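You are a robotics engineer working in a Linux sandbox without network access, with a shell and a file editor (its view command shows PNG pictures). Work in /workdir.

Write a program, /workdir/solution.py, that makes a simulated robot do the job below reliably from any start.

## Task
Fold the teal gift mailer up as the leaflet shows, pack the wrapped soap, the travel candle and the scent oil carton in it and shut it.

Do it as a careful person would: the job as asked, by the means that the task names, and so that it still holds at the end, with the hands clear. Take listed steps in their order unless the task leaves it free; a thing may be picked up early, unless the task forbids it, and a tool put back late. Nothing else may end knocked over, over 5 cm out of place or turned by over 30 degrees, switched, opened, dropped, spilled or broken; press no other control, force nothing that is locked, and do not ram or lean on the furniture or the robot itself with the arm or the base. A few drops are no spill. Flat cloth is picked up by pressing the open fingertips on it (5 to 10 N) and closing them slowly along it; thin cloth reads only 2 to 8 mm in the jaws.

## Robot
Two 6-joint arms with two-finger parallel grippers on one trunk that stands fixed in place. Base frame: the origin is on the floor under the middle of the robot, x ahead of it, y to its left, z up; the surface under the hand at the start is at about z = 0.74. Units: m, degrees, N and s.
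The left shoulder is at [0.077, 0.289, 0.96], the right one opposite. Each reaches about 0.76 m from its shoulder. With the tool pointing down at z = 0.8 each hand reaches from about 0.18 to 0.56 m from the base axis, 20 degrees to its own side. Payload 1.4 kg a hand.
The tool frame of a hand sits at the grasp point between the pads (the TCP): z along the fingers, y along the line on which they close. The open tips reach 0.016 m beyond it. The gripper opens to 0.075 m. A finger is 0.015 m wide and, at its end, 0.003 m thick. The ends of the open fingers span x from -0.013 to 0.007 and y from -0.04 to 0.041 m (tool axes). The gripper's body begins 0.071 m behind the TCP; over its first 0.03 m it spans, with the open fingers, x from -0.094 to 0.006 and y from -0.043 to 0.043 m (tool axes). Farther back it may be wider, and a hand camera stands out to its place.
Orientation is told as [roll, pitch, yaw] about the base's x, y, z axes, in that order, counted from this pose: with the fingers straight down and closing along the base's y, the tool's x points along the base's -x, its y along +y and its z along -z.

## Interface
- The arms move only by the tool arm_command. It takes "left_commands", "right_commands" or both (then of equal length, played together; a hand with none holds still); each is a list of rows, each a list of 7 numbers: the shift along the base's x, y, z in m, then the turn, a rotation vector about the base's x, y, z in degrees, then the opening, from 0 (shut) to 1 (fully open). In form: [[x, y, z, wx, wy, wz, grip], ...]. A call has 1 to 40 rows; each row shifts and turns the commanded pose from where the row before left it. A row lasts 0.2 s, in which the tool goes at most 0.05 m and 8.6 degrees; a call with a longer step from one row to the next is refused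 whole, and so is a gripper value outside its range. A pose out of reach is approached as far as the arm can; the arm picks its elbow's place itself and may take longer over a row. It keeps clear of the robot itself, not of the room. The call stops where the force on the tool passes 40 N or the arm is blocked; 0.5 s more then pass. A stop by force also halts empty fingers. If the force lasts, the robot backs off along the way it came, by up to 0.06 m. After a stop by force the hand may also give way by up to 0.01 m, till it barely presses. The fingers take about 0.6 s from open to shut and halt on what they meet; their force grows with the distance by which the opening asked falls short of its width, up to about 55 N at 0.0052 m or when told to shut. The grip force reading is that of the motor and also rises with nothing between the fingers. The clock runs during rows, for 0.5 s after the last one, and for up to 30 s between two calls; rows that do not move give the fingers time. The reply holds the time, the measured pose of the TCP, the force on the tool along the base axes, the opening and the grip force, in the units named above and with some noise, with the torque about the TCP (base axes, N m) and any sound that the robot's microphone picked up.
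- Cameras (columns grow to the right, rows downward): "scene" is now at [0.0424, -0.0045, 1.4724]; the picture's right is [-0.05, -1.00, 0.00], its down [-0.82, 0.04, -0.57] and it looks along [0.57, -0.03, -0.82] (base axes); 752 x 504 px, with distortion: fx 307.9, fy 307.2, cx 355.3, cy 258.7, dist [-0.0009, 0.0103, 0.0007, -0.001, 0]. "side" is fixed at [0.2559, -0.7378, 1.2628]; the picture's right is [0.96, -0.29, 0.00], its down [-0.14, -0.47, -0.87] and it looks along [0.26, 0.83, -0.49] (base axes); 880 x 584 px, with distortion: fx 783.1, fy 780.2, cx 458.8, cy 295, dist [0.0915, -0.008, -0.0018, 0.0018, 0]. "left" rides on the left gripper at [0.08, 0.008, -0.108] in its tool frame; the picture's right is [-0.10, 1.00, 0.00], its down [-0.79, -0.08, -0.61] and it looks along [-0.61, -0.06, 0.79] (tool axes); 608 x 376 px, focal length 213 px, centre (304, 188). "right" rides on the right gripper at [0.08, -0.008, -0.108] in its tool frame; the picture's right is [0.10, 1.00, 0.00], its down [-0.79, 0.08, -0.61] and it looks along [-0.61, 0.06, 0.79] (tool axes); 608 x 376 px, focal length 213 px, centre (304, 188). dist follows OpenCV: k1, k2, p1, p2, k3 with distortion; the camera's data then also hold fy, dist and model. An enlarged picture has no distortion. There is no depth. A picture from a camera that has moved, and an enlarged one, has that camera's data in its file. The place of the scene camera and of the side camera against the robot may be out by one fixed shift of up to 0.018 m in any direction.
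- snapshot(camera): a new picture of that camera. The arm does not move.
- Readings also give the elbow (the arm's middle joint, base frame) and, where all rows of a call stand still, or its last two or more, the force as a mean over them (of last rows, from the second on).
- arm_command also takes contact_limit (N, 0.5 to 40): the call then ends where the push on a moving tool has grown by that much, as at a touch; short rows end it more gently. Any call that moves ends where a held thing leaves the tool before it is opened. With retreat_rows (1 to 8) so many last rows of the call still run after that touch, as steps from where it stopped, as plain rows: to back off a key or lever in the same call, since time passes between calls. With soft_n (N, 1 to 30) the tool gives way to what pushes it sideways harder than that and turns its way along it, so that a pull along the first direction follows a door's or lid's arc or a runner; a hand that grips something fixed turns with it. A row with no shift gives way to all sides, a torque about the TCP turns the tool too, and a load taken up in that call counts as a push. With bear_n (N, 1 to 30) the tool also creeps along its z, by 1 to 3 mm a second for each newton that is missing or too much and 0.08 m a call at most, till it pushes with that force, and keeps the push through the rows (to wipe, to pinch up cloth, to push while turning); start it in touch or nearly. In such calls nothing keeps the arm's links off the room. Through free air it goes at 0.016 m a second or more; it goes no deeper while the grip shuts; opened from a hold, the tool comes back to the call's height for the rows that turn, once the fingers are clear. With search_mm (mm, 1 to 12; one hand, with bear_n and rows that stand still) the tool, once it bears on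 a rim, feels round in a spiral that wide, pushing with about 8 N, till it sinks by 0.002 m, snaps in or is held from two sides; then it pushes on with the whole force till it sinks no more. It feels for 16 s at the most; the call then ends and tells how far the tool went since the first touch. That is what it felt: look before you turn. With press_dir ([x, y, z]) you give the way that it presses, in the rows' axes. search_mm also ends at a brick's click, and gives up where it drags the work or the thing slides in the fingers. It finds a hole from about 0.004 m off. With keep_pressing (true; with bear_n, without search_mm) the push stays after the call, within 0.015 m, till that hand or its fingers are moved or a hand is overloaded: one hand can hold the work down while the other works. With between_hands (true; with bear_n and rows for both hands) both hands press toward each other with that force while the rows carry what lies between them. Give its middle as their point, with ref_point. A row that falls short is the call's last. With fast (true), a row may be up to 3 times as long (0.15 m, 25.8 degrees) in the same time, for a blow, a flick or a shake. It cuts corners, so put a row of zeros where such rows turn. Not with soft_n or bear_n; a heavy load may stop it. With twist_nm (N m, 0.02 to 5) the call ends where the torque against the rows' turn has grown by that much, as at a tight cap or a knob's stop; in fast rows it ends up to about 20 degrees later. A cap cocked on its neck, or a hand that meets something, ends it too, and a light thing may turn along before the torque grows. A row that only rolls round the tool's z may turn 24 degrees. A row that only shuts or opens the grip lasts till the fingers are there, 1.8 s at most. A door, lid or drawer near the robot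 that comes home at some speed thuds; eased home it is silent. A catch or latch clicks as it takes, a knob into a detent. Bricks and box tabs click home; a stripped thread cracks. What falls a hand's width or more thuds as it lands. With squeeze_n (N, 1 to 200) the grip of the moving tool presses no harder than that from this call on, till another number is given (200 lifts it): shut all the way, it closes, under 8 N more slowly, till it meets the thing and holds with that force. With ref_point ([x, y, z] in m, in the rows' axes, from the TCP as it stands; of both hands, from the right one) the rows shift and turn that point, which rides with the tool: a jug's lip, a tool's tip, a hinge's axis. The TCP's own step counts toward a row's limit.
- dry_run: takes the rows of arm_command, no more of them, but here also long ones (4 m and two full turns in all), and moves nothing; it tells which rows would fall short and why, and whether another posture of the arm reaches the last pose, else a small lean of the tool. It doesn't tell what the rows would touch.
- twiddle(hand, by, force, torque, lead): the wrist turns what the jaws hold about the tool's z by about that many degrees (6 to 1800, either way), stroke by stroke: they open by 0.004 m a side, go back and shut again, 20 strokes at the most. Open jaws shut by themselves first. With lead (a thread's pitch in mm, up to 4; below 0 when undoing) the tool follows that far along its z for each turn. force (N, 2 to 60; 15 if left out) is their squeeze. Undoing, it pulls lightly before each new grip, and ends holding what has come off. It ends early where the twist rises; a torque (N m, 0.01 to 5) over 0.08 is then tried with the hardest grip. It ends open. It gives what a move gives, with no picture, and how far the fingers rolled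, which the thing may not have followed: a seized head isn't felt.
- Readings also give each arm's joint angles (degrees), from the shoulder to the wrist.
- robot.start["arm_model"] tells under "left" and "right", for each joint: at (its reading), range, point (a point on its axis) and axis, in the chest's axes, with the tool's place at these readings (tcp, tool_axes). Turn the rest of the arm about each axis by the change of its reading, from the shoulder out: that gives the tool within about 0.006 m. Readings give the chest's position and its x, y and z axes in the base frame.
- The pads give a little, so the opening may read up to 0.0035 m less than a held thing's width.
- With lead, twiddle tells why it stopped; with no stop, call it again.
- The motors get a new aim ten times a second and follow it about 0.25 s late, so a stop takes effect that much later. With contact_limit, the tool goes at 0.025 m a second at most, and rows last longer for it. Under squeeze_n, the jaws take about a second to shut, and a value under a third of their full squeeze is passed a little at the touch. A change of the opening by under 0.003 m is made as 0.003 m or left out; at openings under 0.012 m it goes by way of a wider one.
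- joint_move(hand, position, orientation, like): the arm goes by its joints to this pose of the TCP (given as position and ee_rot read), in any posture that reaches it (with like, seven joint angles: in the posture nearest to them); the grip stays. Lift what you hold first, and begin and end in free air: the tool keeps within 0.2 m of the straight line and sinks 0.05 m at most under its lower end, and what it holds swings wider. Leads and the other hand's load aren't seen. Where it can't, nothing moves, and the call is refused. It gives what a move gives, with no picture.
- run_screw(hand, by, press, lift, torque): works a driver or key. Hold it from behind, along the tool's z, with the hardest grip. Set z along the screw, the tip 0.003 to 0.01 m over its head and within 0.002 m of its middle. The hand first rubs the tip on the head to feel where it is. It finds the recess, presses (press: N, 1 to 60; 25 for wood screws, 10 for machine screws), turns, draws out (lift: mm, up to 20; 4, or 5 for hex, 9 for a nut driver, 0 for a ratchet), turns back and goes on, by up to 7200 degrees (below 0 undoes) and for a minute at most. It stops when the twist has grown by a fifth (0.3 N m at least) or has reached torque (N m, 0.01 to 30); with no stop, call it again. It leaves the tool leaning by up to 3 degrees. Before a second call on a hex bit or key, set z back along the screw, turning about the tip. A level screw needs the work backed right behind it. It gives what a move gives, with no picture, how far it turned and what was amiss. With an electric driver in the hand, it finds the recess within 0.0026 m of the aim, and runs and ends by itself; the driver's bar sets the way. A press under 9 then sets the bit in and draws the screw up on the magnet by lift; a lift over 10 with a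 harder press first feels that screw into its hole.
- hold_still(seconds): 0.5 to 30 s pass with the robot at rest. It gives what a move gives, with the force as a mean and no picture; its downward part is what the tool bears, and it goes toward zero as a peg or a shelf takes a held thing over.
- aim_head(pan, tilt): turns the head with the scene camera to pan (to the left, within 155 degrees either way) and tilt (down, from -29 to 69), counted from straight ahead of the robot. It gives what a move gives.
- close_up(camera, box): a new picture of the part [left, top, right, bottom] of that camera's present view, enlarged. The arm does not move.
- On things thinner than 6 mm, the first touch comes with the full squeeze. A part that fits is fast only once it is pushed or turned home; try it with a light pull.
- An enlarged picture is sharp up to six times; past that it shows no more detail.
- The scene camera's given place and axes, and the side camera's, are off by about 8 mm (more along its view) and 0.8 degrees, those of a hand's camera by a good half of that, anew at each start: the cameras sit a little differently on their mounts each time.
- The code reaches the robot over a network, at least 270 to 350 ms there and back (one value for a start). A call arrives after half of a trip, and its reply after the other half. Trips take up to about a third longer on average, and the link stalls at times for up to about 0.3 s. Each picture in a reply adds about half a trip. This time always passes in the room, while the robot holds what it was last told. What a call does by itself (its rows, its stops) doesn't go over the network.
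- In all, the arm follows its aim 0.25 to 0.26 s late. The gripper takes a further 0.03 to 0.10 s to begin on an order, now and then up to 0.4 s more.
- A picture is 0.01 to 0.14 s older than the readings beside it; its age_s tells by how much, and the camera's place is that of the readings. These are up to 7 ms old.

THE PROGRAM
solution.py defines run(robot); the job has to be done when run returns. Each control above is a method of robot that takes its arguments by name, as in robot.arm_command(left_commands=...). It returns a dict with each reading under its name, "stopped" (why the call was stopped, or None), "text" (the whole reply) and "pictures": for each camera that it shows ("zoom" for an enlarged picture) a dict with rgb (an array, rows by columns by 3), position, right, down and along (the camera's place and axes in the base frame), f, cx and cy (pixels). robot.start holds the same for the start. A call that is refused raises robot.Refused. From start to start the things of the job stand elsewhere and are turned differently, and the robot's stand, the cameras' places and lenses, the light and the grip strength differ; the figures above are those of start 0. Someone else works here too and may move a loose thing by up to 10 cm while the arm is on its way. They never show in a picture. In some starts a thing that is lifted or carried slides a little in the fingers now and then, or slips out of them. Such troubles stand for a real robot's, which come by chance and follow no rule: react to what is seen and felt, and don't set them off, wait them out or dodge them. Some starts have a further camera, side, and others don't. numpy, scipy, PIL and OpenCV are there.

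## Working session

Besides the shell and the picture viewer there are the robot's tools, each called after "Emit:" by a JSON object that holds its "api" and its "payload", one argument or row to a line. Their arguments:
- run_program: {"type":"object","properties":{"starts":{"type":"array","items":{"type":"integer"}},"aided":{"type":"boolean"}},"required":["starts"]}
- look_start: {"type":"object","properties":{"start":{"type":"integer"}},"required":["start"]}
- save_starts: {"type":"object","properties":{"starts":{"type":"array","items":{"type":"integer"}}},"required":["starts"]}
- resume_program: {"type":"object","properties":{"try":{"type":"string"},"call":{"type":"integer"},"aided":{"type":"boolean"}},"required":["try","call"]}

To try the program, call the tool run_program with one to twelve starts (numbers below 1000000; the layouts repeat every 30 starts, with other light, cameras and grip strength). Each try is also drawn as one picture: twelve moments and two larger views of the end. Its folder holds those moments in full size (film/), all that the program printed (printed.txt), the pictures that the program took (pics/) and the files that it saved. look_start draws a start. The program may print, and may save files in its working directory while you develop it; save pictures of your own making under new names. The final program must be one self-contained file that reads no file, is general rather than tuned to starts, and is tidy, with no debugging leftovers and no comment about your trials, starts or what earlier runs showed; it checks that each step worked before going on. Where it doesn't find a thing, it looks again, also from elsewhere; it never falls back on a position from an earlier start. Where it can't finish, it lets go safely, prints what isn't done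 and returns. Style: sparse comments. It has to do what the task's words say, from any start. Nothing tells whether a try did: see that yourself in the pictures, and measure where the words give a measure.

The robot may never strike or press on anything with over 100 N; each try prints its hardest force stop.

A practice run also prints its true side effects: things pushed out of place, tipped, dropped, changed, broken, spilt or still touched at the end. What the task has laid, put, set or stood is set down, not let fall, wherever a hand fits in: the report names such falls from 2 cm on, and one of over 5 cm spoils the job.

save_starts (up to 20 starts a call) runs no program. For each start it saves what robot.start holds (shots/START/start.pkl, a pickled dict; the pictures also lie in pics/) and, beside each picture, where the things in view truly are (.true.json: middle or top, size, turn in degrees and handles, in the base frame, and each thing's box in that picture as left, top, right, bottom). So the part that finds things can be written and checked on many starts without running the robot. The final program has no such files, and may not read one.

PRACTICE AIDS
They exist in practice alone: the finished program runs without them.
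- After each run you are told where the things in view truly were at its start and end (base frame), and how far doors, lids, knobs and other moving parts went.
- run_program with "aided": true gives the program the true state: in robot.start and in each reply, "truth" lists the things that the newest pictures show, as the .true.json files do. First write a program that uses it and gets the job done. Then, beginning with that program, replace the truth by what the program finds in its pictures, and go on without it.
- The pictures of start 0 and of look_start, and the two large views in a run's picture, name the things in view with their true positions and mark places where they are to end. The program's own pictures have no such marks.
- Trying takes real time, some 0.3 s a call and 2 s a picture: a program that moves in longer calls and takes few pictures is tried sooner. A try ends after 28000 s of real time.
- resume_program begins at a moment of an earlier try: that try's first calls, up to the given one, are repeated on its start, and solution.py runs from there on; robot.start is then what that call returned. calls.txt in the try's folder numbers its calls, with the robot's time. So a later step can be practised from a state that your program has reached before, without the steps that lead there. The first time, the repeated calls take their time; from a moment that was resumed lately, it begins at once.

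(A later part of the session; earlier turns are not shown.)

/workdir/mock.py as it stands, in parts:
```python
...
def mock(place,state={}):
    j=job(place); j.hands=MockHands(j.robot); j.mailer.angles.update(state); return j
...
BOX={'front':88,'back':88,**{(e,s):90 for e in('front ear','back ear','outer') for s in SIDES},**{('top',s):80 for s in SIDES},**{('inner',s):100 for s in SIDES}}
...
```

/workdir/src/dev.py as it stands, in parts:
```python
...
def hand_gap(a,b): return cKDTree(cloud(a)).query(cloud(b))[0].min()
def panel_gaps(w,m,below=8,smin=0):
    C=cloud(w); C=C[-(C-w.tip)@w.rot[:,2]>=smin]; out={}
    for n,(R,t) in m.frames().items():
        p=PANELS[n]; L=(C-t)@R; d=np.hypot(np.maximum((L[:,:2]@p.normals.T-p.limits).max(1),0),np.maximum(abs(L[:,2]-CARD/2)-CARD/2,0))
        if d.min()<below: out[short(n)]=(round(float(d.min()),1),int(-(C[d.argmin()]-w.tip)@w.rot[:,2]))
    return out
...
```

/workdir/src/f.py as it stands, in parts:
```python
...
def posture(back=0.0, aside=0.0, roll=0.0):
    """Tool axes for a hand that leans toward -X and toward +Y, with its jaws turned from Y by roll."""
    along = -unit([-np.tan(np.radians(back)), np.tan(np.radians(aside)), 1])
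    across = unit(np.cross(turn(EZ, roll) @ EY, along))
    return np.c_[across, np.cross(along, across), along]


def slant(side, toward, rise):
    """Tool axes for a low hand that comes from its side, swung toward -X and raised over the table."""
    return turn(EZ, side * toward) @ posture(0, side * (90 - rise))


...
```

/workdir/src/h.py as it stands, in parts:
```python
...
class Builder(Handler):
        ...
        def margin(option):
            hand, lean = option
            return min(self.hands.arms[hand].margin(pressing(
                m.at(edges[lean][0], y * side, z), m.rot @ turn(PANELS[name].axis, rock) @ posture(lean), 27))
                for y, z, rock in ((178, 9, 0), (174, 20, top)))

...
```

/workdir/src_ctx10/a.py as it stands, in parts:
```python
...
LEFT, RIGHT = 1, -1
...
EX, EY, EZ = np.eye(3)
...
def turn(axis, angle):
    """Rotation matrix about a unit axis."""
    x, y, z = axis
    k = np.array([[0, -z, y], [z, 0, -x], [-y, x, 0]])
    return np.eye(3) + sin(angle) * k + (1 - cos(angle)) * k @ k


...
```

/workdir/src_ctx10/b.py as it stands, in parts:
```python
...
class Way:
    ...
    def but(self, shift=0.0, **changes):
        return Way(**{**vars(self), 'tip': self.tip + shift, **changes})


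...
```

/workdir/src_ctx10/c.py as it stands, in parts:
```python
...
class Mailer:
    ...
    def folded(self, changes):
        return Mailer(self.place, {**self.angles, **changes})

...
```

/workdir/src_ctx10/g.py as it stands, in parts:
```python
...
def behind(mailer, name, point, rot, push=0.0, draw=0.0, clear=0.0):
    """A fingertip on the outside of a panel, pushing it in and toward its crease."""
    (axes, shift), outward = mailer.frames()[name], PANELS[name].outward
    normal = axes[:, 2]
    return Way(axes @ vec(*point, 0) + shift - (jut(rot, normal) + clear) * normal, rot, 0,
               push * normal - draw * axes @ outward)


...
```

```bash
cd /workdir && cat runs/072_start6/printed.txt | cut -c1-190
```

```text
  look 429 [418.6 200.7   1.5] 0.74/259 front=88 back=88 lid=-4 tuck=53 Lfrea=90 Lbaea=90 Lou=90 Lto=80 Lin=100 Lwi=90 Rfrea=90 Rbaea=90 Rou=90 Rto=80 Rin=100 Rwi=96 | off [-9.4 17.7  0.5] L
== crease_corner1 call 429 t=0
  stop r:[ 20. -61. 122.] F[-0.2 -1.   0.1] | front=90 back=89 lid=-6 tuck=54 Lfrea=90 Lbaea=90 Lou=90 Lto=86 Lin=94 Lwi=91 Rfrea=90 Rbaea=90 Rou=90 Rto=84 Rin=96 Rwi=98 | [430. 182.   3.] 
    gap 40 extra [ 0.4 -0.1  0.2] lag [ 3.5 -0.5  1.5] l:[ 61.   0. 169.] F[ 0.3 -0.1 -2.5] | lid=-4 tuck=96 | [431. 182.   4.] 
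    gap 40 extra [ 2.2 -0.4  2. ] lag [16.9 -2.8 17. ] l:[ 48.   3. 119.] F[ 1.4  0.6 -1.7] | lid=-7 tuck=130 | [432. 182.   4.] 
    gap 40 extra [ 2.  -0.6  3.8] lag [-2.2 -2.3 16.4] l:[ 67.   2. 120.] F[0.7 0.7 1.2] | tuck=97 | [451. 183.   2.] 
    gap 40 extra [ 1.6 -0.7  5. ] lag [-3.2 -1.1 14.9] l:[ 68.   1. 121.] F[0.5 0.4 2.8] | lid=-5 tuck=95 | [456. 183.   2.] 
  corner 47 l:[ 61.   2. 122.] F[-0.6  0.7  0.3] r:[ 20. -61. 122.] F[-0.1 -0.8  0. ] | lid=-4 tuck=92 | [452. 184.   3.] 
  look 449 [442.  201.8   2.6] 0.73/254 lid=-2 tuck=70 | off [-9.  17.8  0.6] Lto 80!=86 Lin 100!=94
== tuck_in1 call 449 t=1041
  landed 1.2 r:[-11. -89.  62.] F[ 0.5  0.7 -1.3] | tuck=72 |  
  bearing r:[-10. -86.  63.] F[ -0.6  -1.  -15.4] |  |  
    gap 0 extra [ 0.9 -0.1  0.8] lag [ 7.8 -0.7  7.4] l:[ 38.  57. 130.] F[-1.7  0.2  1. ] | lid=14 | [449. 185.   4.] 
    gap 0 extra [ 1.3 -0.1  1.3] lag [ 4.  -0.5  4.5] l:[ 42.  56. 133.] F[-1.6 -0.   1.8] | lid=11 | [449. 185.   4.] 
    gap 0 extra [ 1.5 -0.1  1.5] lag [1.8 0.2 1.5] l:[ 44.  56. 136.] F[-1.1 -0.1  1.4] | lid=10 | [449. 185.   4.] 
    gap 0 extra [ 0.7 -0.1  1.2] lag [-7.6  0.2 -2.1] l:[ 36.  56. 136.] F[-2.   0.1  1.1] | lid=14 | [448. 185.   4.] 
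    gap 0 extra [ 0.6 -0.1  1.1] lag [-0.7 -0.4 -1. ] l:[ 29.  56. 134.] F[-1.9 -0.3  0.4] | lid=16 | [446. 185.   5.] 
    gap 0 extra [ 0.  -0.1  0.8] lag [-4.9 -0.1 -3.1] l:[ 17.  56. 129.] F[-2.  -0.3 -0.7] | lid=24 | [446. 185.   5.] 
    gap 0 extra [-0.4 -0.1  0.5] lag [-3.7  0.7 -2.7] l:[ 16.  55. 128.] F[-2.3 -0.2 -0.9] |  | [446. 185.   5.] 
    gap 0 extra [-0.6  0.1  0.5] lag [-2.   1.1 -0.2] l:[ -0.  55. 115.] F[-2.4  0.3 -0.9] | lid=42 | [446. 185.   5.] 
  half 49 l:[ -4.  54. 114.] F[-1.9  0.3 -0.9] | lid=40 | [441. 186.   8.] 
    gap 0 extra [-0.3  0.3 -0.2] lag [-2.4  2.5 -1.5] r:[-41. -44. 102.] F[ 2.   0.6 -2.1] | back=91 lid=36 tuck=119 | [433. 186.  12.] HANDS 19
    gap 0 extra [-1.4  0.8 -0.4] lag [-10.6   5.1  -1.9] r:[-22. -47.  96.] F[ 2.2  0.3 -1. ] | lid=33 tuck=125 | [441. 187.  21.] HANDS 16
    gap 0 extra [-1.9  1.2 -0.4] lag [-7.6  3.3 -0.1] r:[-25. -45.  94.] F[ 1.3  0.5 -0.8] | lid=30 tuck=114 | [441. 187.  26.] HANDS 13
    gap 0 extra [-1.9  1.5 -0.3] lag [-7.5  3.6  0.7] r:[-25. -46.  93.] F[ 1.   0.9 -0.7] | tuck=113 | [441. 187.  26.] HANDS 11
  guided l:[ -8.  55. 112.] F[-1.7  0.1 -0.6] r:[-25. -46.  93.] F[ 1.   0.9 -0.7] |  | [441. 187.  26.] HANDS 11
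  in 58 l:[-10.  57. 103.] F[-2.5  0.2 -1.7] r:[-19. -50.  88.] F[ 2.5  1.1 -0.7] | tuck=109 | [442. 188.  35.] HANDS 14
  in 66 l:[-13.  62.  92.] F[-2.3 -0.8 -1.9] r:[-15. -50.  87.] F[ 1.9  1.3 -0.5] | lid=28 | [439. 188.  41.] HANDS 19
    gap 0 extra [-1.  -0.8  0. ] lag [-8.8 -7.1  0.3] l:[-11.  63.  88.] F[-2.4 -1.1 -3. ] | tuck=108 | [439. 188.  41.] HANDS 23
    gap 0 extra [-1.4 -1.5  0.2] lag [-4.2 -6.1  1.5] l:[-15.  62.  87.] F[-2.9 -1.7 -3. ] | lid=26 | [433. 185.  47.] HANDS 20
    gap 0 extra [ 0.1 -2.   1.1] lag [13.5 -5.1  8.5] l:[-33.  61.  80.] F[-1.9 -2.2 -2. ] | lid=19 tuck=104 | [423. 179.  58.] HANDS 19
  let go 80 l:[-44.  59.  79.] F[-0.7 -2.  -2. ] r:[-82. -78. 126.] F[-0.8 -1.1  1.4] | tuck=72 | [421. 176.  60.] 
  pressed 105.3 l:[-67.  74.  26.] F[-0.5  0.1 -0.9] | lid=26 | [415. 169.  64.] 
  look 501 [401.7 180.8  12.7] 0.07/16 lid=90 tuck=88 | off [-13.3  11.8 -51.3] back 88!=91 lid 90!=21 tuck 88!=71 Lto 80!=86 Lin 100!=94
  look 503 [406.1 186.4  63.7] 0.70/210 lid=26 tuck=70 | off [-8.9 17.4 -0.3] back 88!=91 lid 26!=21 Lto 80!=86 Lin 100!=94
  lid 22.9 72.0
```

View /workdir/runs/072_start6/film.png

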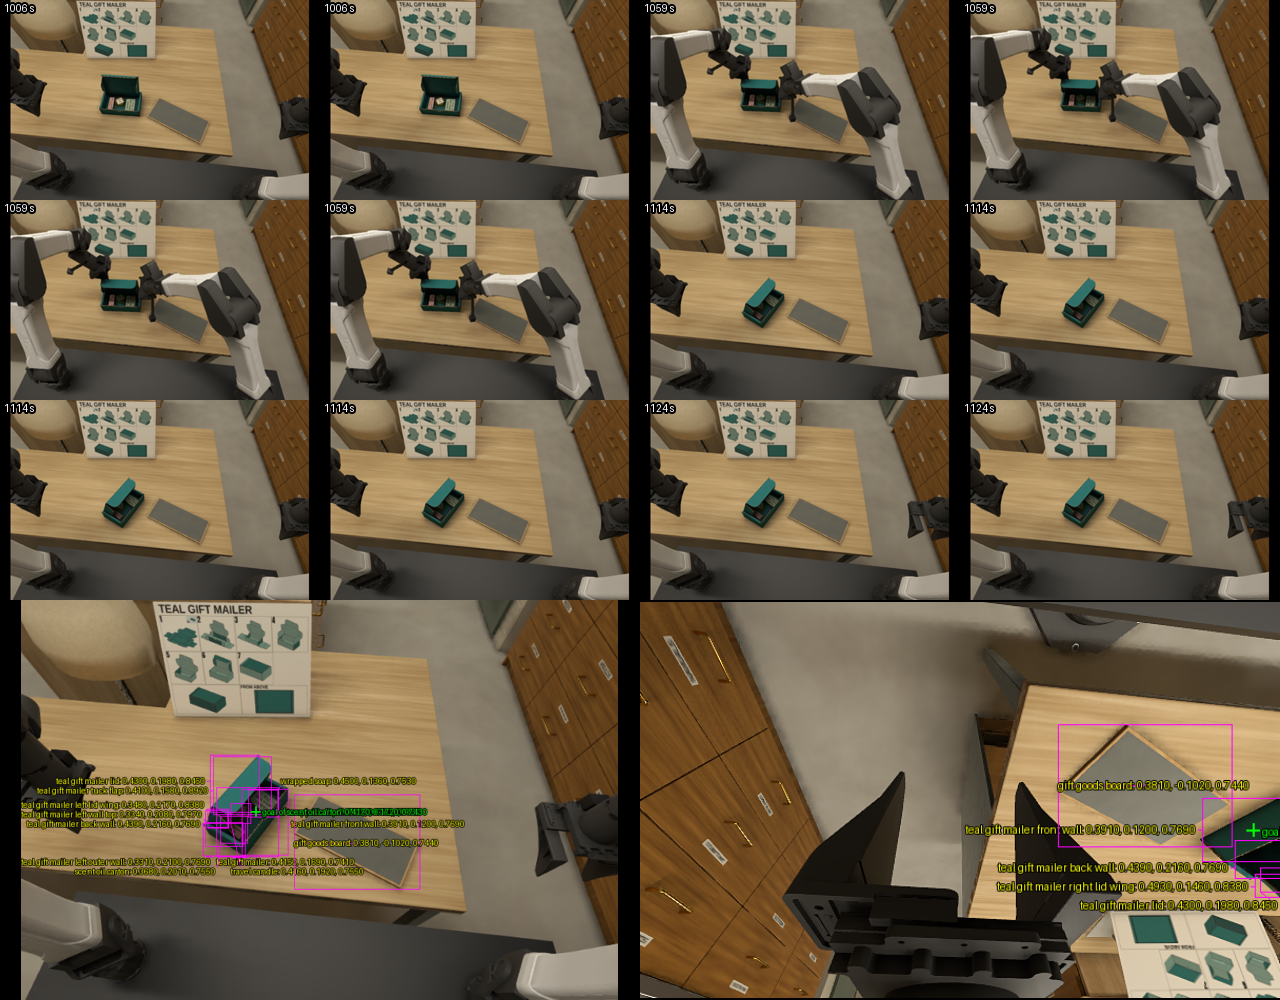

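```bash
cd /workdir && sed -n '/def over_corner/,/def look_at_lid/p' src_ctx10/j.py; grep -n TUCKING -A3 src_ctx10/j.py | head -12
```

```text
    def over_corner(self, lid, tuck, rest, aside):
        """One fingertip on the tuck flap and the other on the lid."""
        m = self.mailer
        shape, rot = m.folded({'lid': lid, 'tuck': tuck}), m.rot @ posture(8, aside, -90 * np.sign(aside))
        reach = np.interp(lid, (50, 72), (35, 22))
        front = behind(shape, 'tuck', (212.3 + reach, 0), rot, moment('tuck', tuck, rest) / reach)
        across, (axes, shift) = rot[:, 1] * np.sign(rot[:, 1] @ m.way(1, 0, 0)), shape.frames()['lid']
        lever = front.tip - axes @ vec(108.7, 0, 0) - shift
        gap = (lever @ axes[:, 2] + jut(rot, axes[:, 2])) / -(across @ axes[:, 2])
        gap = min(58, gap) + np.interp(tuck, (82, 107), (16, 0))
        lacking = moment('lid', lid, 0) + np.cross(lever, front.force) @ axes[:, 1]
        return front.but(across * gap / 2, gap=gap,
                         force=front.force + max(0, lacking) / ((lever + gap * across) @ axes[:, 0]) * axes[:, 2])

    def on_lid(self, side, lid, force=0.0):
        m = self.mailer
        rot = self.stance(side, [(back, 30 * side) for back in (10, 20, 30)], (-26, 60 * side), 12, 57)
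        return behind(m.folded({'lid': lid}), 'lid', (189, 60 * side), rot, force)

    def press_home(self, side):
        self.hands.move({side: [self.on_lid(side, 91, force) for force in (6, 10, 14)]}, step=8, rest=1)
        tr(self, f'pressed {self.hands.tip(side)[2] - self.on_lid(side, 91).tip[2]:.1f}', side, fresh=True)  # dev
        self.lid_down = self.hands.tip(side)[2] < self.on_lid(side, 86).tip[2]
        self.withdraw(side)
        self.mailer.angles.update(lid=90, tuck=88)

    def tuck_in(self):
        """Bring the lid down with the tuck flap bent in, so that it passes inside the front wall."""
        m, hands, first, rest = self.mailer, self.hands, self.mailer.angles['lid'], min(self.mailer.angles['tuck'], 70)
        side, aside = self.best_hand((36, 45), lambda a: [self.over_corner(*step, rest, a) for step in TUCKING[::2]])
        say('   tuck_in', side, aside)  # dev
        self.steady_box(-side)
        start = self.over_corner(first, rest, rest, aside).but(force=0 * EZ)
        self.travel(side, start.but(15 * EZ), height=200)
        ways = [self.over_corner(max(lid, min(first, 52)), tuck, rest, aside) for lid, tuck in TUCKING]
        if self.follow(side, ways, 3.5) > 16:
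            self.catching = SIDES
            raise Halted('the lid does not go down')
        # The other hand takes over, as the finger on the tuck flap is now in the lid's way.
        self.lift_off(-side, height=65)
        hands.move({-side: [self.on_lid(-side, 48), self.on_lid(-side, 62), self.on_lid(-side, 72, 3)]}, step=12, rest=1)
        tr(self, 'taken over', side, -side, fresh=True)  # dev
        free = Way(*hands.pose(side), FULL_GAP).but(m.way(-8, 0, 0))
        hands.move({side: [free, free.but(-70 * free.rot[:, 2])]}, step=15)
        tr(self, 'let go', side, -side, fresh=True)  # dev
        self.press_home(-side)

    def press_lid(self):
        self.travel(LEFT, self.on_lid(LEFT, self.mailer.angles['lid'] - 15), height=130)
        self.press_home(LEFT)

    def look_at_lid(self):
6:TUCKING = [(8, 82), (16, 98), (27, 107), (38, 112), (49, 115), (58, 116), (66, 114)]
7-
8-
9-class Closer(Packer):
--
120:        side, aside = self.best_hand((36, 45), lambda a: [self.over_corner(*step, rest, a) for step in TUCKING[::2]])
121-        say('   tuck_in', side, aside)  # dev
122-        self.steady_box(-side)
123-        start = self.over_corner(first, rest, rest, aside).but(force=0 * EZ)
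--
125:        ways = [self.over_corner(max(lid, min(first, 52)), tuck, rest, aside) for lid, tuck in TUCKING]
126-        if self.follow(side, ways, 3.5) > 16:
```

```bash
cd /workdir && for s in 0 6 26 8; do echo "--- $s"; sed -n '/== fold_tuck1/,$p' runs/063_start$s/printed.txt | cut -c1-170 | grep -v 'landed\|bearing' | head -42; done
```

```text
--- 0
== fold_tuck1 call 324 t=766
  astride 2.3 r:[ 58. -23. 171.] F[-0.1 -0.8  0.5] l:[-12.  89.  64.] F[  0.6   0.3 -17.9] |  | [403.  70.   2.] 
  tuck 2.3 r:[ 95. -24. 154.] F[ 2.  -1.1  0.4] | back=84 lid=-17 tuck=105 | [405.  71.   3.] 
  look 346 [417.8  91.6   3.8] 0.72/241 lid=-3 tuck=53 | off [11.8 20.6  0.8] 
== fold_wing-1 call 346 t=811
  peak r:[ 62. -47. 107.] F[-0.3 -1.9  1.1] l:[-11.  93.  60.] F[  0.2  -0.1 -16.5] | back=87 lid=-12 Rwi=172 | [408.  69.   1.] 
  look 378 [420.4  89.    2. ] 0.66/211 Rwi=97 | off [12.4 20.   1. ] Lwi 11!=7
== fold_wing1 call 378 t=864
  peak l:[ 63.  50. 106.] F[ 3.9 -2.  -2.5] r:[-10. -90.  64.] F[  0.   -0.5 -16.7] | lid=-12 Lwi=172 | [409.  68.   1.] 
  look 403 [421.3  88.2   1.5] 0.67/203 Lwi=92 Rwi=88 | off [12.3 20.2  0.5] 
== tuck_in1 call 403 t=910
   tuck_in 1 36
   HALTED the lid does not go down
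  ! 422 arm_command stopped in row 4 (left hand): the held thing left the tool; the commanded pose is now the measured one []
  look 427 [414.7  90.1   5.2] 0.66/202 lid=8 | off [12.7 20.1  0.2] lid 8!=3
== fold_wing-2 call 427 t=956
   posture (28, 30) 0.1
  peak r:[ 53. -47. 104.] F[ 0.4 -1.   1.3] l:[-13.  88.  63.] F[ -0.1   0.8 -15.9] | lid=-3 Rwi=172 | [406.  67.   3.] 
  look 446 [418.3  87.4   4.1] 0.62/200 lid=2 tuck=56 Rwi=100 | off [12.3 20.4  1.1] 
== fold_wing2 call 446 t=992
  peak l:[ 58.  49. 107.] F[ 3.6 -1.3 -1.2] r:[ -9. -88.  64.] F[  0.1   0.1 -17.3] | lid=-8 Lwi=172 | [406.  67.   3.] 
  look 463 [418.4  87.4   4. ] 0.66/214 Lwi=98 | off [12.4 20.4  1. ] 
== tuck_in2 call 463 t=1028
   tuck_in 1 36
  (74, 4, 6) l:[-18.   1.  66.] F[-2.4  0.3 -3.2] | back=91 lid=80 tuck=98 | [406.  67.   3.] 
  (78, -5, 7) l:[-18.   6.  68.] F[-2.4 -0.  -4.7] | lid=82 tuck=97 | [406.  67.   3.] 
  (85, -6, 8) l:[-19.   6.  64.] F[-1.7  0.  -5.6] | front=89 lid=91 tuck=88 | [406.  67.   3.] 
  look 493 [418.1  87.5   4.1] 0.50/157 lid=37 tuck=67 | off [12.1 20.5  1.1] lid 37!=91 tuck 67!=88
  lid 85.2 92
== press_lid1 call 497 t=1085
  look 503 [417.9  87.3   4.1] 0.41/128 tuck=61 | off [11.9 20.3  1.1] lid 37!=91 tuck 61!=88
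  look 505 [417.9  87.4   4.1] 0.44/138 tuck=68 | off [11.9 20.4  1.1] lid 37!=91 tuck 68!=88
  look 507 [417.9  87.3   4.1] 0.40/127 tuck=63 | off [11.9 20.3  1.1] lid 37!=91 tuck 63!=88
  lid 84.9 92
The mailer is folded, packed and shut.
== end call 511 t=1109
END front=89 back=91 lid=91 tuck=88 Lfrea=90 Lbaea=90 Lou=90 Lto=80 Lin=100 Lwi=99 Rfrea=90 Rbaea=90 Rou=90 Rto=81 Rin=98 Rwi=100
--- 6
== fold_tuck1 call 351 t=866
  astride 2.3 r:[ 57. -24. 175.] F[-0.1 -0.3  0. ] l:[-11.  87.  65.] F[  0.5   0.3 -17.8] | lid=1 Lto=85 Lin=95 | [423. 185.   4.] 
  tuck 2.3 r:[ 94. -25. 152.] F[ 2.6 -0.9  0.8] | back=84 lid=-18 tuck=105 | [426. 186.   6.] 
  look 372 [416.9 203.5   5.7] 0.73/233 lid=-5 tuck=53 | off [-9.1 17.5 -0.3] Lto 80!=85 Lin 100!=94
== fold_wing-1 call 372 t=909
  peak r:[ 62. -49. 105.] F[ 2.1 -0.  -0.9] l:[-9. 88. 66.] F[  0.3   0.2 -17.9] | lid=-14 Lto=86 Lin=94 Rwi=172 | [425. 185.   3.] 
  look 405 [415.4 202.4   3.6] 0.74/267 Rwi=96 | off [-9.6 17.4 -0.4] Lto 80!=86 Lin 100!=94
== fold_wing1 call 405 t=963
  peak l:[ 63.  50. 106.] F[ 2.3 -0.8 -1.8] r:[-10. -87.  63.] F[ -0.2  -0.6 -16.1] | lid=-11 Lwi=169 Rto=84 Rin=96 | [428. 183.   1.] 
  look 428 [418.7 200.7   1.4] 0.72/252 Lwi=90 | off [-9.3 17.7  0.4] Lto 80!=86 Lin 100!=94
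== tuck_in1 call 428 t=1006
   tuck_in 1 36
   HALTED the lid does not go down
  look 442 [418.6 200.8   1.5] 0.69/233 lid=4 | off [-9.4 17.8  0.5] lid 4!=-0 Lto 80!=86 Lin 100!=94
== fold_wing-2 call 442 t=1038
  peak r:[ 57. -48. 108.] F[ 2.2  0.7 -0.8] l:[-9. 87. 65.] F[  0.2   0.4 -17. ] | lid=-8 Rwi=172 | [428. 183.   1.] 
  look 459 [418.9 200.5   1.5] 0.74/259 lid=-1 Rwi=99 | off [-9.1 17.5  0.5] Lto 80!=86 Lin 100!=94
== fold_wing2 call 459 t=1072
  peak l:[ 61.  49. 106.] F[ 1.9 -0.1 -1. ] r:[-10. -85.  63.] F[ -0.8  -1.3 -15.2] | lid=-11 Lwi=172 | [429. 183.   1.] 
  look 476 [419.1 200.4   1.3] 0.74/257 Lwi=98 | off [-9.9 17.4  0.3] Lto 80!=86 Lin 100!=94
== tuck_in2 call 476 t=1108
   tuck_in 1 36
  (74, 4, 6) l:[-7.  1. 72.] F[-3.2 -0.4 -4.7] | back=91 lid=62 tuck=116 | [429. 183.   1.] 
  (78, -5, 7) l:[-7.  4. 77.] F[-2.6 -1.1 -7.4] | lid=61 | [429. 183.   1.] 
  (85, -6, 8) l:[-7.  5. 77.] F[ -1.6  -1.8 -10.4] |  | [429. 183.   1.] 
  look 508 [419.3 200.4   1.5] 0.60/157 lid=37 tuck=68 | off [-9.7 17.4  0.5] Lto 80!=86 Lin 100!=94
  lid 38.3 70.0
== tuck_in3 call 512 t=1169
   tuck_in 1 36
  (74, 4, 6) l:[-9.  1. 72.] F[-3.  -0.4 -4.9] | lid=70 tuck=103 Rin=95 | [436. 182.  -2.] 
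  (78, -5, 7) l:[-11.   6.  68.] F[-3.  -0.2 -4.1] | lid=86 tuck=94 | [436. 182.  -2.] 
  (85, -6, 8) l:[-11.   6.  65.] F[-2.2 -0.3 -5.5] | lid=91 tuck=88 | [436. 182.  -2.] 
  look 544 [426.2 199.1  -2.2] 0.58/164 tuck=77 | off [-9.8 17.1 -0.2] back 88!=91 lid 37!=91 tuck 77!=88 Lto 80!=86 Lin 100!=94
  lid 89.1 92
== press_lid1 call 548 t=1228
  look 554 [426.3 199.1  -2.2] 0.59/159  | off [-9.7 17.1 -0.2] back 88!=91 lid 37!=91 tuck 79!=88 Lto 80!=86 Lin 100!=94
  lid 89.5 92
The mailer is folded, packed and shut.
== end call 558 t=1249
END front=89 back=91 lid=91 tuck=88 Lfrea=90 Lbaea=90 Lou=90 Lto=86 Lin=94 Lwi=98 Rfrea=90 Rbaea=90 Rou=90 Rto=84 Rin=95 Rwi=100
--- 26
== fold_tuck1 call 353 t=816
  astride 2.4 r:[ 57. -25. 172.] F[-0.5 -0.5  0.2] l:[-10.  90.  64.] F[  0.1   0.5 -17.1] | lid=-0 | [410.  85.  -1.] 
  tuck 2.4 r:[ 96. -26. 154.] F[ 2.7 -0.2  0.2] | back=84 lid=-18 tuck=107 | [413.  86.   1.] 
  look 375 [426.1  74.3   0.3] 0.60/193 lid=-4 tuck=54 | off [ 13.1 -11.7  -0.7] 
== fold_wing-1 call 375 t=861
  peak r:[ 62. -49. 105.] F[ 2.7  0.4 -0.9] l:[-10.  89.  64.] F[ -0.2   0.5 -16.9] | back=86 lid=-15 Lto=86 Lin=94 Rwi=172 | [410.  84.  -2.] 
  look 407 [423.7  72.6  -2.1] 0.59/197 Rwi=95 | off [ 13.7 -11.4  -0.1] Lto 80!=86 Lin 100!=94
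== fold_wing1 call 407 t=914
  peak l:[ 65.  49. 108.] F[ 1.8 -0.2 -0.6] r:[ -9. -88.  64.] F[ -0.2  -0.1 -16.7] | lid=-15 Lwi=172 | [409.  85.  -1.] 
  look 431 [422.4  72.9  -1.2] 0.56/176 Lwi=96 | off [ 13.4 -12.1  -0.2] Lto 80!=86 Lin 100!=94
== tuck_in1 call 431 t=959
   tuck_in 1 36
  (74, 4, 6) l:[-11.   2.  72.] F[-2.8 -0.7 -5.1] | back=91 lid=66 tuck=106 | [409.  84.  -1.] 
  (78, -5, 7) l:[-12.   4.  75.] F[-2.5 -0.9 -7.2] | lid=68 tuck=103 | [409.  84.  -1.] 
  (85, -6, 8) l:[-12.   5.  73.] F[-1.6 -1.4 -9.2] | lid=72 tuck=102 | [409.  84.  -1.] 
  look 459 [422.5  72.8  -1.2] 0.44/87 lid=40 tuck=85 | off [ 13.5 -11.2  -0.2] lid 40!=72 tuck 85!=102 Lto 80!=86 Lin 100!=94
  look 461 [422.6  72.8  -1.2] 0.43/87 tuck=-13 | off [ 13.6 -11.2  -0.2] lid 39!=72 tuck -13!=102 Lto 80!=86 Lin 100!=94
  look 463 [406.4  86.  -41. ] 0.07/18 lid=65 tuck=75 | off [ -2.6   2.  -40. ] lid 65!=72 tuck 75!=102 Lto 80!=86 Lin 100!=94
  look 465 [422.5  72.8  -1.2] 0.47/85 lid=38 tuck=-9 | off [ 13.5 -11.2  -0.2] lid 38!=72 tuck -9!=102 Lto 80!=86 Lin 100!=94
  lid 75.4 72.8
== press_lid1 call 469 t=1021
  look 475 [422.9  71.6  -1.1] 0.45/107 tuck=71 | off [ 12.9 -11.4  -0.1] lid 37!=92 tuck 71!=88 Lto 80!=86 Lin 100!=94
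  look 477 [422.9  71.6  -1.1] 0.44/105  | off [ 12.9 -11.4  -0.1] lid 37!=92 tuck 73!=88 Lto 80!=86 Lin 100!=94
  look 479 [421.3  71.7  -1.1] 0.37/101 lid=66 tuck=6 | off [ 11.3 -11.3  -0.1] lid 66!=92 tuck 6!=88 Lto 80!=86 Lin 100!=94
  lid 90.6 88
The mailer is folded, packed and shut.
== end call 483 t=1046
END front=89 back=91 lid=92 tuck=88 Lfrea=90 Lbaea=90 Lou=90 Lto=86 Lin=94 Lwi=96 Rfrea=90 Rbaea=90 Rou=90 Rto=80 Rin=99 Rwi=97
--- 8
== fold_tuck1 call 337 t=812
  astride 2.3 r:[ 60. -26. 173.] F[-0.4 -0.4  0.1] l:[-12.  89.  65.] F[  0.7  -1.  -18.9] |  | [412.  81.   0.] 
  tuck 2.3 r:[ 97. -26. 152.] F[ 1.2 -1.1  0.5] | back=84 lid=-21 tuck=108 | [414.  82.   1.] 
  look 357 [433.8  92.    2.2] 0.72/231 lid=-6 tuck=56 | off [19.8 10.   0.2] 
== fold_wing-1 call 357 t=852
  peak r:[ 67. -46. 109.] F[-0.7 -3.   1.2] l:[-10.  89.  64.] F[  0.8  -0.8 -19. ] | back=86 lid=-18 Lto=82 Lin=97 Rwi=172 | [412.  81.   0.] 
  look 388 [431.   91.2   0.2] 0.71/227 Rwi=95 | off [19.  10.2  0.2] 
== fold_wing1 call 388 t=903
  peak l:[ 65.  49. 107.] F[ 3.3 -1.2 -1.7] r:[-10. -86.  63.] F[ -0.4  -1.1 -15.1] | lid=-16 Lwi=172 | [410.  81.   0.] 
  look 418 [429.6  90.9   0.9] 0.71/223 Lwi=93 | off [19.6  9.9  0.9] 
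== tuck_in1 call 418 t=953
   tuck_in 1 36
   HALTED the lid does not go down
  look 449 [419.3  98.6   6.4] 0.70/208 lid=28 tuck=82 Lwi=103 | off [19.3  9.6  0.4] tuck 82!=75 Lwi 103!=94
  lid 25.8 76.1
== slide1 call 453 t=1015
   route [419.3  98.6   6.4] [436.  52.   0.] 4
   confirm 1389.8
   HALTED the mailer has moved
  look 459 [425.9 115.2   7. ] 0.70/153 lid=37 tuck=-14 Lwi=84 | off [18.9 10.2  1. ] lid 37!=29 tuck -14!=79 Lwi 84!=94
  lid 28.9 80.0
== tuck_in2 call 463 t=1036
   tuck_in 1 36
  (74, 4, 6) l:[-10.   2.  74.] F[-2.7 -1.3 -6.1] | lid=61 tuck=110 | [407. 105.   6.] 
  (78, -5, 7) l:[-12.   5.  77.] F[-2.3 -1.7 -8.4] | lid=63 tuck=107 | [407. 105.   6.] 
  (85, -6, 8) l:[-12.   5.  75.] F[ -1.6  -2.  -10. ] | lid=69 tuck=106 | [407. 105.   6.] 
  look 497 [425.9 115.1   6.9] 0.57/129 tuck=83 | off [18.9 10.1  0.9] tuck 83!=79 Lwi 84!=94
  lid 40.5 81.4
== tuck_in3 call 501 t=1096
   tuck_in 1 36
  (74, 4, 6) l:[-11.   3.  73.] F[-2.7 -1.2 -5.9] | lid=64 tuck=108 | [407. 105.   6.] 
  (78, -5, 7) l:[-13.   6.  74.] F[-2.6 -1.2 -7.1] | lid=68 tuck=105 | [407. 105.   6.] 
  (85, -6, 8) l:[-13.   6.  74.] F[ -1.5  -2.2 -10.2] | lid=71 | [407. 105.   6.] 
  look 531 [426.2 115.2   6.9] 0.51/126 tuck=80 | off [19.2 10.2  0.9] lid 36!=41 Lwi 84!=94
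  lid 42.8 80.7
== tuck_in4 call 535 t=1151
   tuck_in 1 36
  (74, 4, 6) l:[-12.   2.  72.] F[-3.  -0.6 -5.1] | lid=67 tuck=106 | [407. 105.   6.] 
  (78, -5, 7) l:[-14.   5.  74.] F[-2.2 -1.2 -7.2] | lid=71 tuck=103 | [407. 105.   6.] 
  (85, -6, 8) l:[-13.   5.  74.] F[-1.6 -1.8 -9.8] |  | [407. 105.   6.] 
  look 566 [426.4 115.3   6.8] 0.56/126  | off [19.4 10.3  0.8] lid 36!=42 Lwi 84!=94
  lid 44.8 79.6
```

```bash
cd /workdir && cat > t23.py <<'E'
from mock import *
import itertools
PLS=((400,56,1),(415,85,0),(428,183,1),(440,60,0),(395,120,8),(420,215,4))
st={**BOX,('wing',1):96,('wing',-1):96,'tuck':56,'lid':-5}
js=[mock(p,st) for p in PLS]
def A(m,rot,L,f=0,c=0): return behind(m.folded({'lid':L}),'lid',(171,0),m.rot@rot,f,0,c)
def B(m,rot,L,T,f=0,c=0): return behind(m.folded({'lid':L,'tuck':T}),'tuck',(212.3+34,0),m.rot@rot,f,0,c)
print('A')
for back,aside,roll in itertools.product((-5,5,15),(25,36,45),(-90,0)):
    rot=posture(back,aside,roll)
    mg=[round(min(j.hands.arms[1].margin(w) for w in (A(j.mailer,rot,-5,0,28).but(82*EZ),A(j.mailer,rot,-5,0,28),A(j.mailer,rot,50,4),A(j.mailer,rot,91,16)))) for j in js]
    print(back,aside,roll,mg)
print('B')
for tw,rise in itertools.product((45,55,65,75),(25,32,40)):
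    rot=slant(RIGHT,tw,rise); m=js[1].mailer
    mg=[round(min(j.hands.arms[-1].margin(w) for w in (B(j.mailer,rot,50,55,0,12),B(j.mailer,rot,50,116,4.5),B(j.mailer,rot,70,116,4.5),B(j.mailer,rot,70,100,0,60)))) for j in js]
    print(tw,rise,mg,[panel_gaps(B(m,rot,L,T),m.folded({'lid':L,'tuck':T}),5,10) for L,T in((50,55),(50,116),(68,116))],
      [round(hand_gap(A(m,ra,L),B(m,rot,L,T))) for ra in (posture(5,36,-90),posture(5,36,0)) for L,T in((50,55),(50,116),(70,116))])
E
python3 t23.py
```

```text
A
-5 25 -90 [-2, -4, -4, -12, 8, -2]
-5 25 0 [-7, -9, -9, -16, 0, -7]
-5 36 -90 [11, 4, -2, -5, 18, -1]
-5 36 0 [-2, -5, -7, -11, 11, -6]
-5 45 -90 [21, 13, -1, -1, 25, 0]
-5 45 0 [10, -2, -6, -7, 19, -4]
5 25 -90 [19, 15, 13, -2, 25, 15]
5 25 0 [8, -1, -1, -7, 20, 5]
5 36 -90 [29, 24, 16, 14, 33, 17]
5 36 0 [23, 14, 4, -3, 28, 7]
5 45 -90 [37, 30, 17, 25, 39, 17]
5 45 0 [31, 22, 6, 0, 34, 8]
15 25 -90 [35, 33, 31, 26, 39, 32]
15 25 0 [30, 27, 24, 8, 24, 25]
15 36 -90 [44, 40, 33, 36, 35, 33]
15 36 0 [30, 34, 26, 20, 23, 27]
15 45 -90 [40, 43, 34, 42, 32, 33]
15 45 0 [32, 39, 26, 26, 25, 27]
B
45 25 [-16, -12, -6, 0, -16, -9] [{'tuck': (1.9, 12)}, {'tuck': (1.4, 11)}, {'lid': (0.0, 44), 'tuck': (0.0, 11), 'Rwi': (0.8, 54)}] [53, 41, 41, 54, 36, 35]
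45 32 [-8, -8, -3, 3, -8, -6] [{'tuck': (3.2, 11)}, {'lid': (1.4, 59), 'tuck': (0.9, 12)}, {'lid': (0.0, 39), 'tuck': (0.0, 11), 'Rwi': (0.8, 59)}] [43, 41, 41, 54, 35, 34]
45 40 [0, 0, 1, 7, 0, 0] [{'tuck': (4.7, 12)}, {'lid': (1.5, 34), 'tuck': (0.1, 12)}, {'lid': (0.0, 34), 'tuck': (0.0, 11), 'Rwi': (2.9, 55)}] [30, 36, 39, 54, 35, 33]
55 25 [-16, -12, -6, 0, -16, -10] [{'tuck': (2.5, 12)}, {'tuck': (3.6, 11)}, {'lid': (4.1, 50), 'tuck': (1.0, 11)}] [54, 41, 41, 55, 36, 35]
55 32 [-8, -8, -2, 4, -8, -6] [{'tuck': (3.8, 11)}, {'tuck': (3.0, 12)}, {'lid': (1.8, 40), 'tuck': (0.1, 12)}] [48, 41, 41, 55, 36, 35]
55 40 [0, 0, 2, 9, 0, 0] [{}, {'tuck': (2.2, 12)}, {'lid': (0.4, 39), 'tuck': (0.0, 12)}] [35, 38, 41, 55, 36, 34]
65 25 [-16, -9, -7, -2, -16, -8] [{'tuck': (3.1, 12)}, {}, {'tuck': (3.4, 11)}] [55, 41, 41, 56, 36, 35]
65 32 [-8, -6, -1, 4, -8, -4] [{'tuck': (4.4, 11)}, {}, {'tuck': (2.3, 12)}] [54, 41, 41, 56, 36, 35]
65 40 [-1, -2, -4, 3, 0, -3] [{}, {'tuck': (4.2, 12)}, {'lid': (4.8, 34), 'tuck': (1.1, 12)}] [41, 37, 41, 50, 32, 35]
75 25 [-15, -11, -12, -9, -16, -11] [{'tuck': (3.7, 12)}, {}, {}] [55, 42, 41, 57, 36, 35]
75 32 [-9, -9, -11, -5, -8, -9] [{}, {}, {'tuck': (4.6, 12)}] [55, 41, 41, 50, 36, 35]
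75 40 [-12, -13, -15, -8, -8, -14] [{}, {}, {'tuck': (3.2, 11)}] [47, 36, 39, 38, 22, 21]
```

```bash
cd /workdir && cat > t23.py <<'E'
from mock import *
import itertools
PLS=((400,56,1),(415,85,0),(428,183,1),(440,60,0),(395,120,8),(420,215,4))
st={**BOX,('wing',1):96,('wing',-1):96,'tuck':56,'lid':-5}
js=[mock(p,st) for p in PLS]
def A(m,rot,L,f=0,c=0): return behind(m.folded({'lid':L}),'lid',(171,0),m.rot@rot,f,0,c)
def B(m,rot,L,T,f=0,c=0): return behind(m.folded({'lid':L,'tuck':T}),'tuck',(212.3+34,0),m.rot@rot,f,0,c)
for tw,rise,roll in itertools.product((45,55,65),(36,44,52),(0,25,-25)):
    rot=slant(RIGHT,tw,rise)@turn(EZ,roll); m=js[1].mailer
    M=np.array([[j.hands.arms[-1].margin(w) for w in (B(j.mailer,rot,50,55,0,12),B(j.mailer,rot,50,116,4.5),B(j.mailer,rot,70,116,4.5))] for j in js])
    print(tw,rise,roll,M.min(1).round().astype(int),M.argmin(1),[{k:v for k,v in panel_gaps(B(m,rot,L,T),m.folded({'lid':L,'tuck':T}),3,16).items()} for L,T in((50,55),(50,116),(68,116))],
      [round(hand_gap(A(m,ra,L),B(m,rot,L,T))) for ra in (posture(5,40,-90),posture(12,45,-90)) for L,T in((50,55),(50,116),(70,116))])
E
python3 t23.py
```

```text
45 36 0 [24 24 20 28 24 21] [0 0 0 0 0 0] [{}, {'lid': (0.8, 55), 'tuck': (0.9, 55)}, {'lid': (0.0, 40), 'tuck': (0.0, 18)}] [43, 40, 40, 43, 41, 40]
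45 36 25 [ 0 -2 -6  2  2 -5] [0 0 0 0 0 0] [{'tuck': (2.8, 18)}, {'tuck': (1.9, 18)}, {'lid': (0.0, 59), 'tuck': (0.0, 18), 'Rou': (1.9, 59), 'Rwi': (0.0, 54)}] [47, 42, 41, 44, 42, 41]
45 36 -25 [ 7 13 20 26  7 17] [0 0 0 0 0 0] [{}, {'lid': (2.3, 50), 'tuck': (1.2, 18)}, {'lid': (0.0, 26), 'tuck': (0.0, 18)}] [27, 28, 34, 31, 33, 37]
45 44 0 [26 24 20 28 28 20] [0 0 0 0 0 0] [{}, {'lid': (0.3, 35), 'tuck': (0.1, 17)}, {'lid': (0.0, 35), 'tuck': (0.0, 18), 'Rwi': (2.1, 54)}] [30, 34, 38, 31, 34, 39]
45 44 25 [ 0 -2 -6  2  2 -6] [0 0 0 0 0 0] [{}, {'lid': (0.0, 54), 'tuck': (0.0, 54)}, {'lid': (0.0, 50), 'tuck': (0.0, 17)}] [35, 36, 39, 32, 37, 39]
45 44 -25 [16 16 23 29 16 20] [0 0 0 0 0 0] [{}, {'lid': (1.1, 40), 'tuck': (0.5, 17)}, {'lid': (0.0, 27), 'tuck': (0.0, 21)}] [13, 16, 22, 17, 21, 26]
45 52 0 [26 24 19 28 28 20] [0 0 0 0 0 0] [{}, {'lid': (0.7, 30), 'tuck': (0.0, 18)}, {'lid': (0.0, 30), 'tuck': (0.0, 18), 'Rwi': (2.5, 54)}] [18, 22, 26, 18, 22, 27]
45 52 25 [ 0 -2 -7  2  2 -6] [0 0 0 0 0 0] [{}, {'lid': (1.5, 45), 'tuck': (1.0, 17)}, {'lid': (0.1, 45), 'tuck': (0.0, 20)}] [24, 24, 28, 21, 24, 26]
45 52 -25 [24 24 27 32 24 24] [0 0 0 0 0 0] [{}, {'lid': (0.0, 29), 'tuck': (0.0, 18)}, {'lid': (0.0, 23), 'tuck': (0.0, 17)}] [4, 6, 11, 6, 10, 14]
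55 36 0 [17 15 12 19 19 13] [0 0 0 0 0 0] [{}, {}, {'lid': (0.0, 40), 'tuck': (0.0, 17)}] [47, 41, 41, 46, 41, 41]
55 36 25 [ -9 -11 -14  -7  -7 -13] [0 0 0 0 0 0] [{}, {}, {}] [51, 42, 41, 47, 42, 41]
55 36 -25 [ 7 12 18 24  7 15] [0 0 0 0 0 0] [{}, {}, {'lid': (0.0, 29), 'tuck': (0.0, 18)}] [32, 33, 38, 34, 36, 39]
55 44 0 [16 14 10 18 18 11] [0 0 0 0 0 0] [{}, {}, {'lid': (0.0, 35), 'tuck': (0.0, 17)}] [35, 35, 41, 34, 32, 39]
55 44 25 [-11 -12 -16  -8  -8 -15] [0 0 0 0 0 0] [{}, {}, {'lid': (1.9, 60), 'tuck': (1.8, 55)}] [39, 36, 41, 35, 36, 40]
55 44 -25 [16 16 22 28 16 18] [0 0 0 0 0 0] [{}, {'tuck': (2.9, 17)}, {'lid': (0.0, 26), 'tuck': (0.0, 18)}] [18, 20, 25, 20, 24, 29]
55 52 0 [15 13  9 17 18 10] [0 0 0 0 0 0] [{}, {'tuck': (1.5, 18)}, {'lid': (0.0, 34), 'tuck': (0.0, 17)}] [22, 23, 29, 21, 20, 28]
55 52 25 [-11 -13 -17  -9  -9 -17] [0 0 0 0 0 0] [{}, {}, {'lid': (0.0, 49), 'tuck': (0.3, 45)}] [28, 24, 29, 23, 24, 28]
55 52 -25 [25 25 26 32 25 25] [0 0 0 0 0 0] [{}, {'lid': (1.6, 27), 'tuck': (0.8, 18)}, {'lid': (0.0, 30), 'tuck': (0.0, 18)}] [5, 8, 14, 8, 12, 17]
65 36 0 [ 7  5  2 10 10  3] [0 0 0 0 0 0] [{}, {}, {}] [52, 41, 41, 50, 41, 41]
65 36 25 [-19 -20 -22 -16 -16 -22] [0 0 0 0 0 0] [{}, {}, {}] [54, 41, 40, 50, 40, 40]
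65 36 -25 [ 7 13 19 26  7 15] [0 0 0 0 0 0] [{}, {}, {'lid': (2.4, 29), 'tuck': (1.3, 18)}] [37, 37, 40, 37, 38, 40]
65 44 0 [5 3 0 8 8 1] [0 0 0 0 0 0] [{}, {}, {'lid': (2.5, 35), 'tuck': (1.3, 17)}] [39, 34, 39, 37, 30, 36]
65 44 25 [-21 -22 -25 -18 -18 -25] [0 0 0 0 0 0] [{}, {}, {}] [42, 36, 40, 38, 35, 40]
65 44 -25 [16 17 23 29 16 18] [0 0 0 0 0 0] [{}, {}, {'lid': (0.4, 27), 'tuck': (0.0, 18)}] [23, 24, 29, 24, 27, 31]
65 52 0 [ 4  2 -2  7  7 -1] [0 0 0 0 0 0] [{}, {}, {'lid': (0.0, 35), 'tuck': (0.0, 18)}] [27, 22, 28, 24, 18, 25]
65 52 25 [-22 -24 -28 -20 -19 -27] [0 0 0 0 0 0] [{}, {}, {}] [30, 24, 31, 25, 23, 29]
65 52 -25 [25 25 23 32 25 24] [0 0 0 0 0 0] [{}, {'tuck': (2.7, 18)}, {'lid': (0.0, 27), 'tuck': (0.0, 18)}] [10, 12, 18, 11, 15, 20]
```

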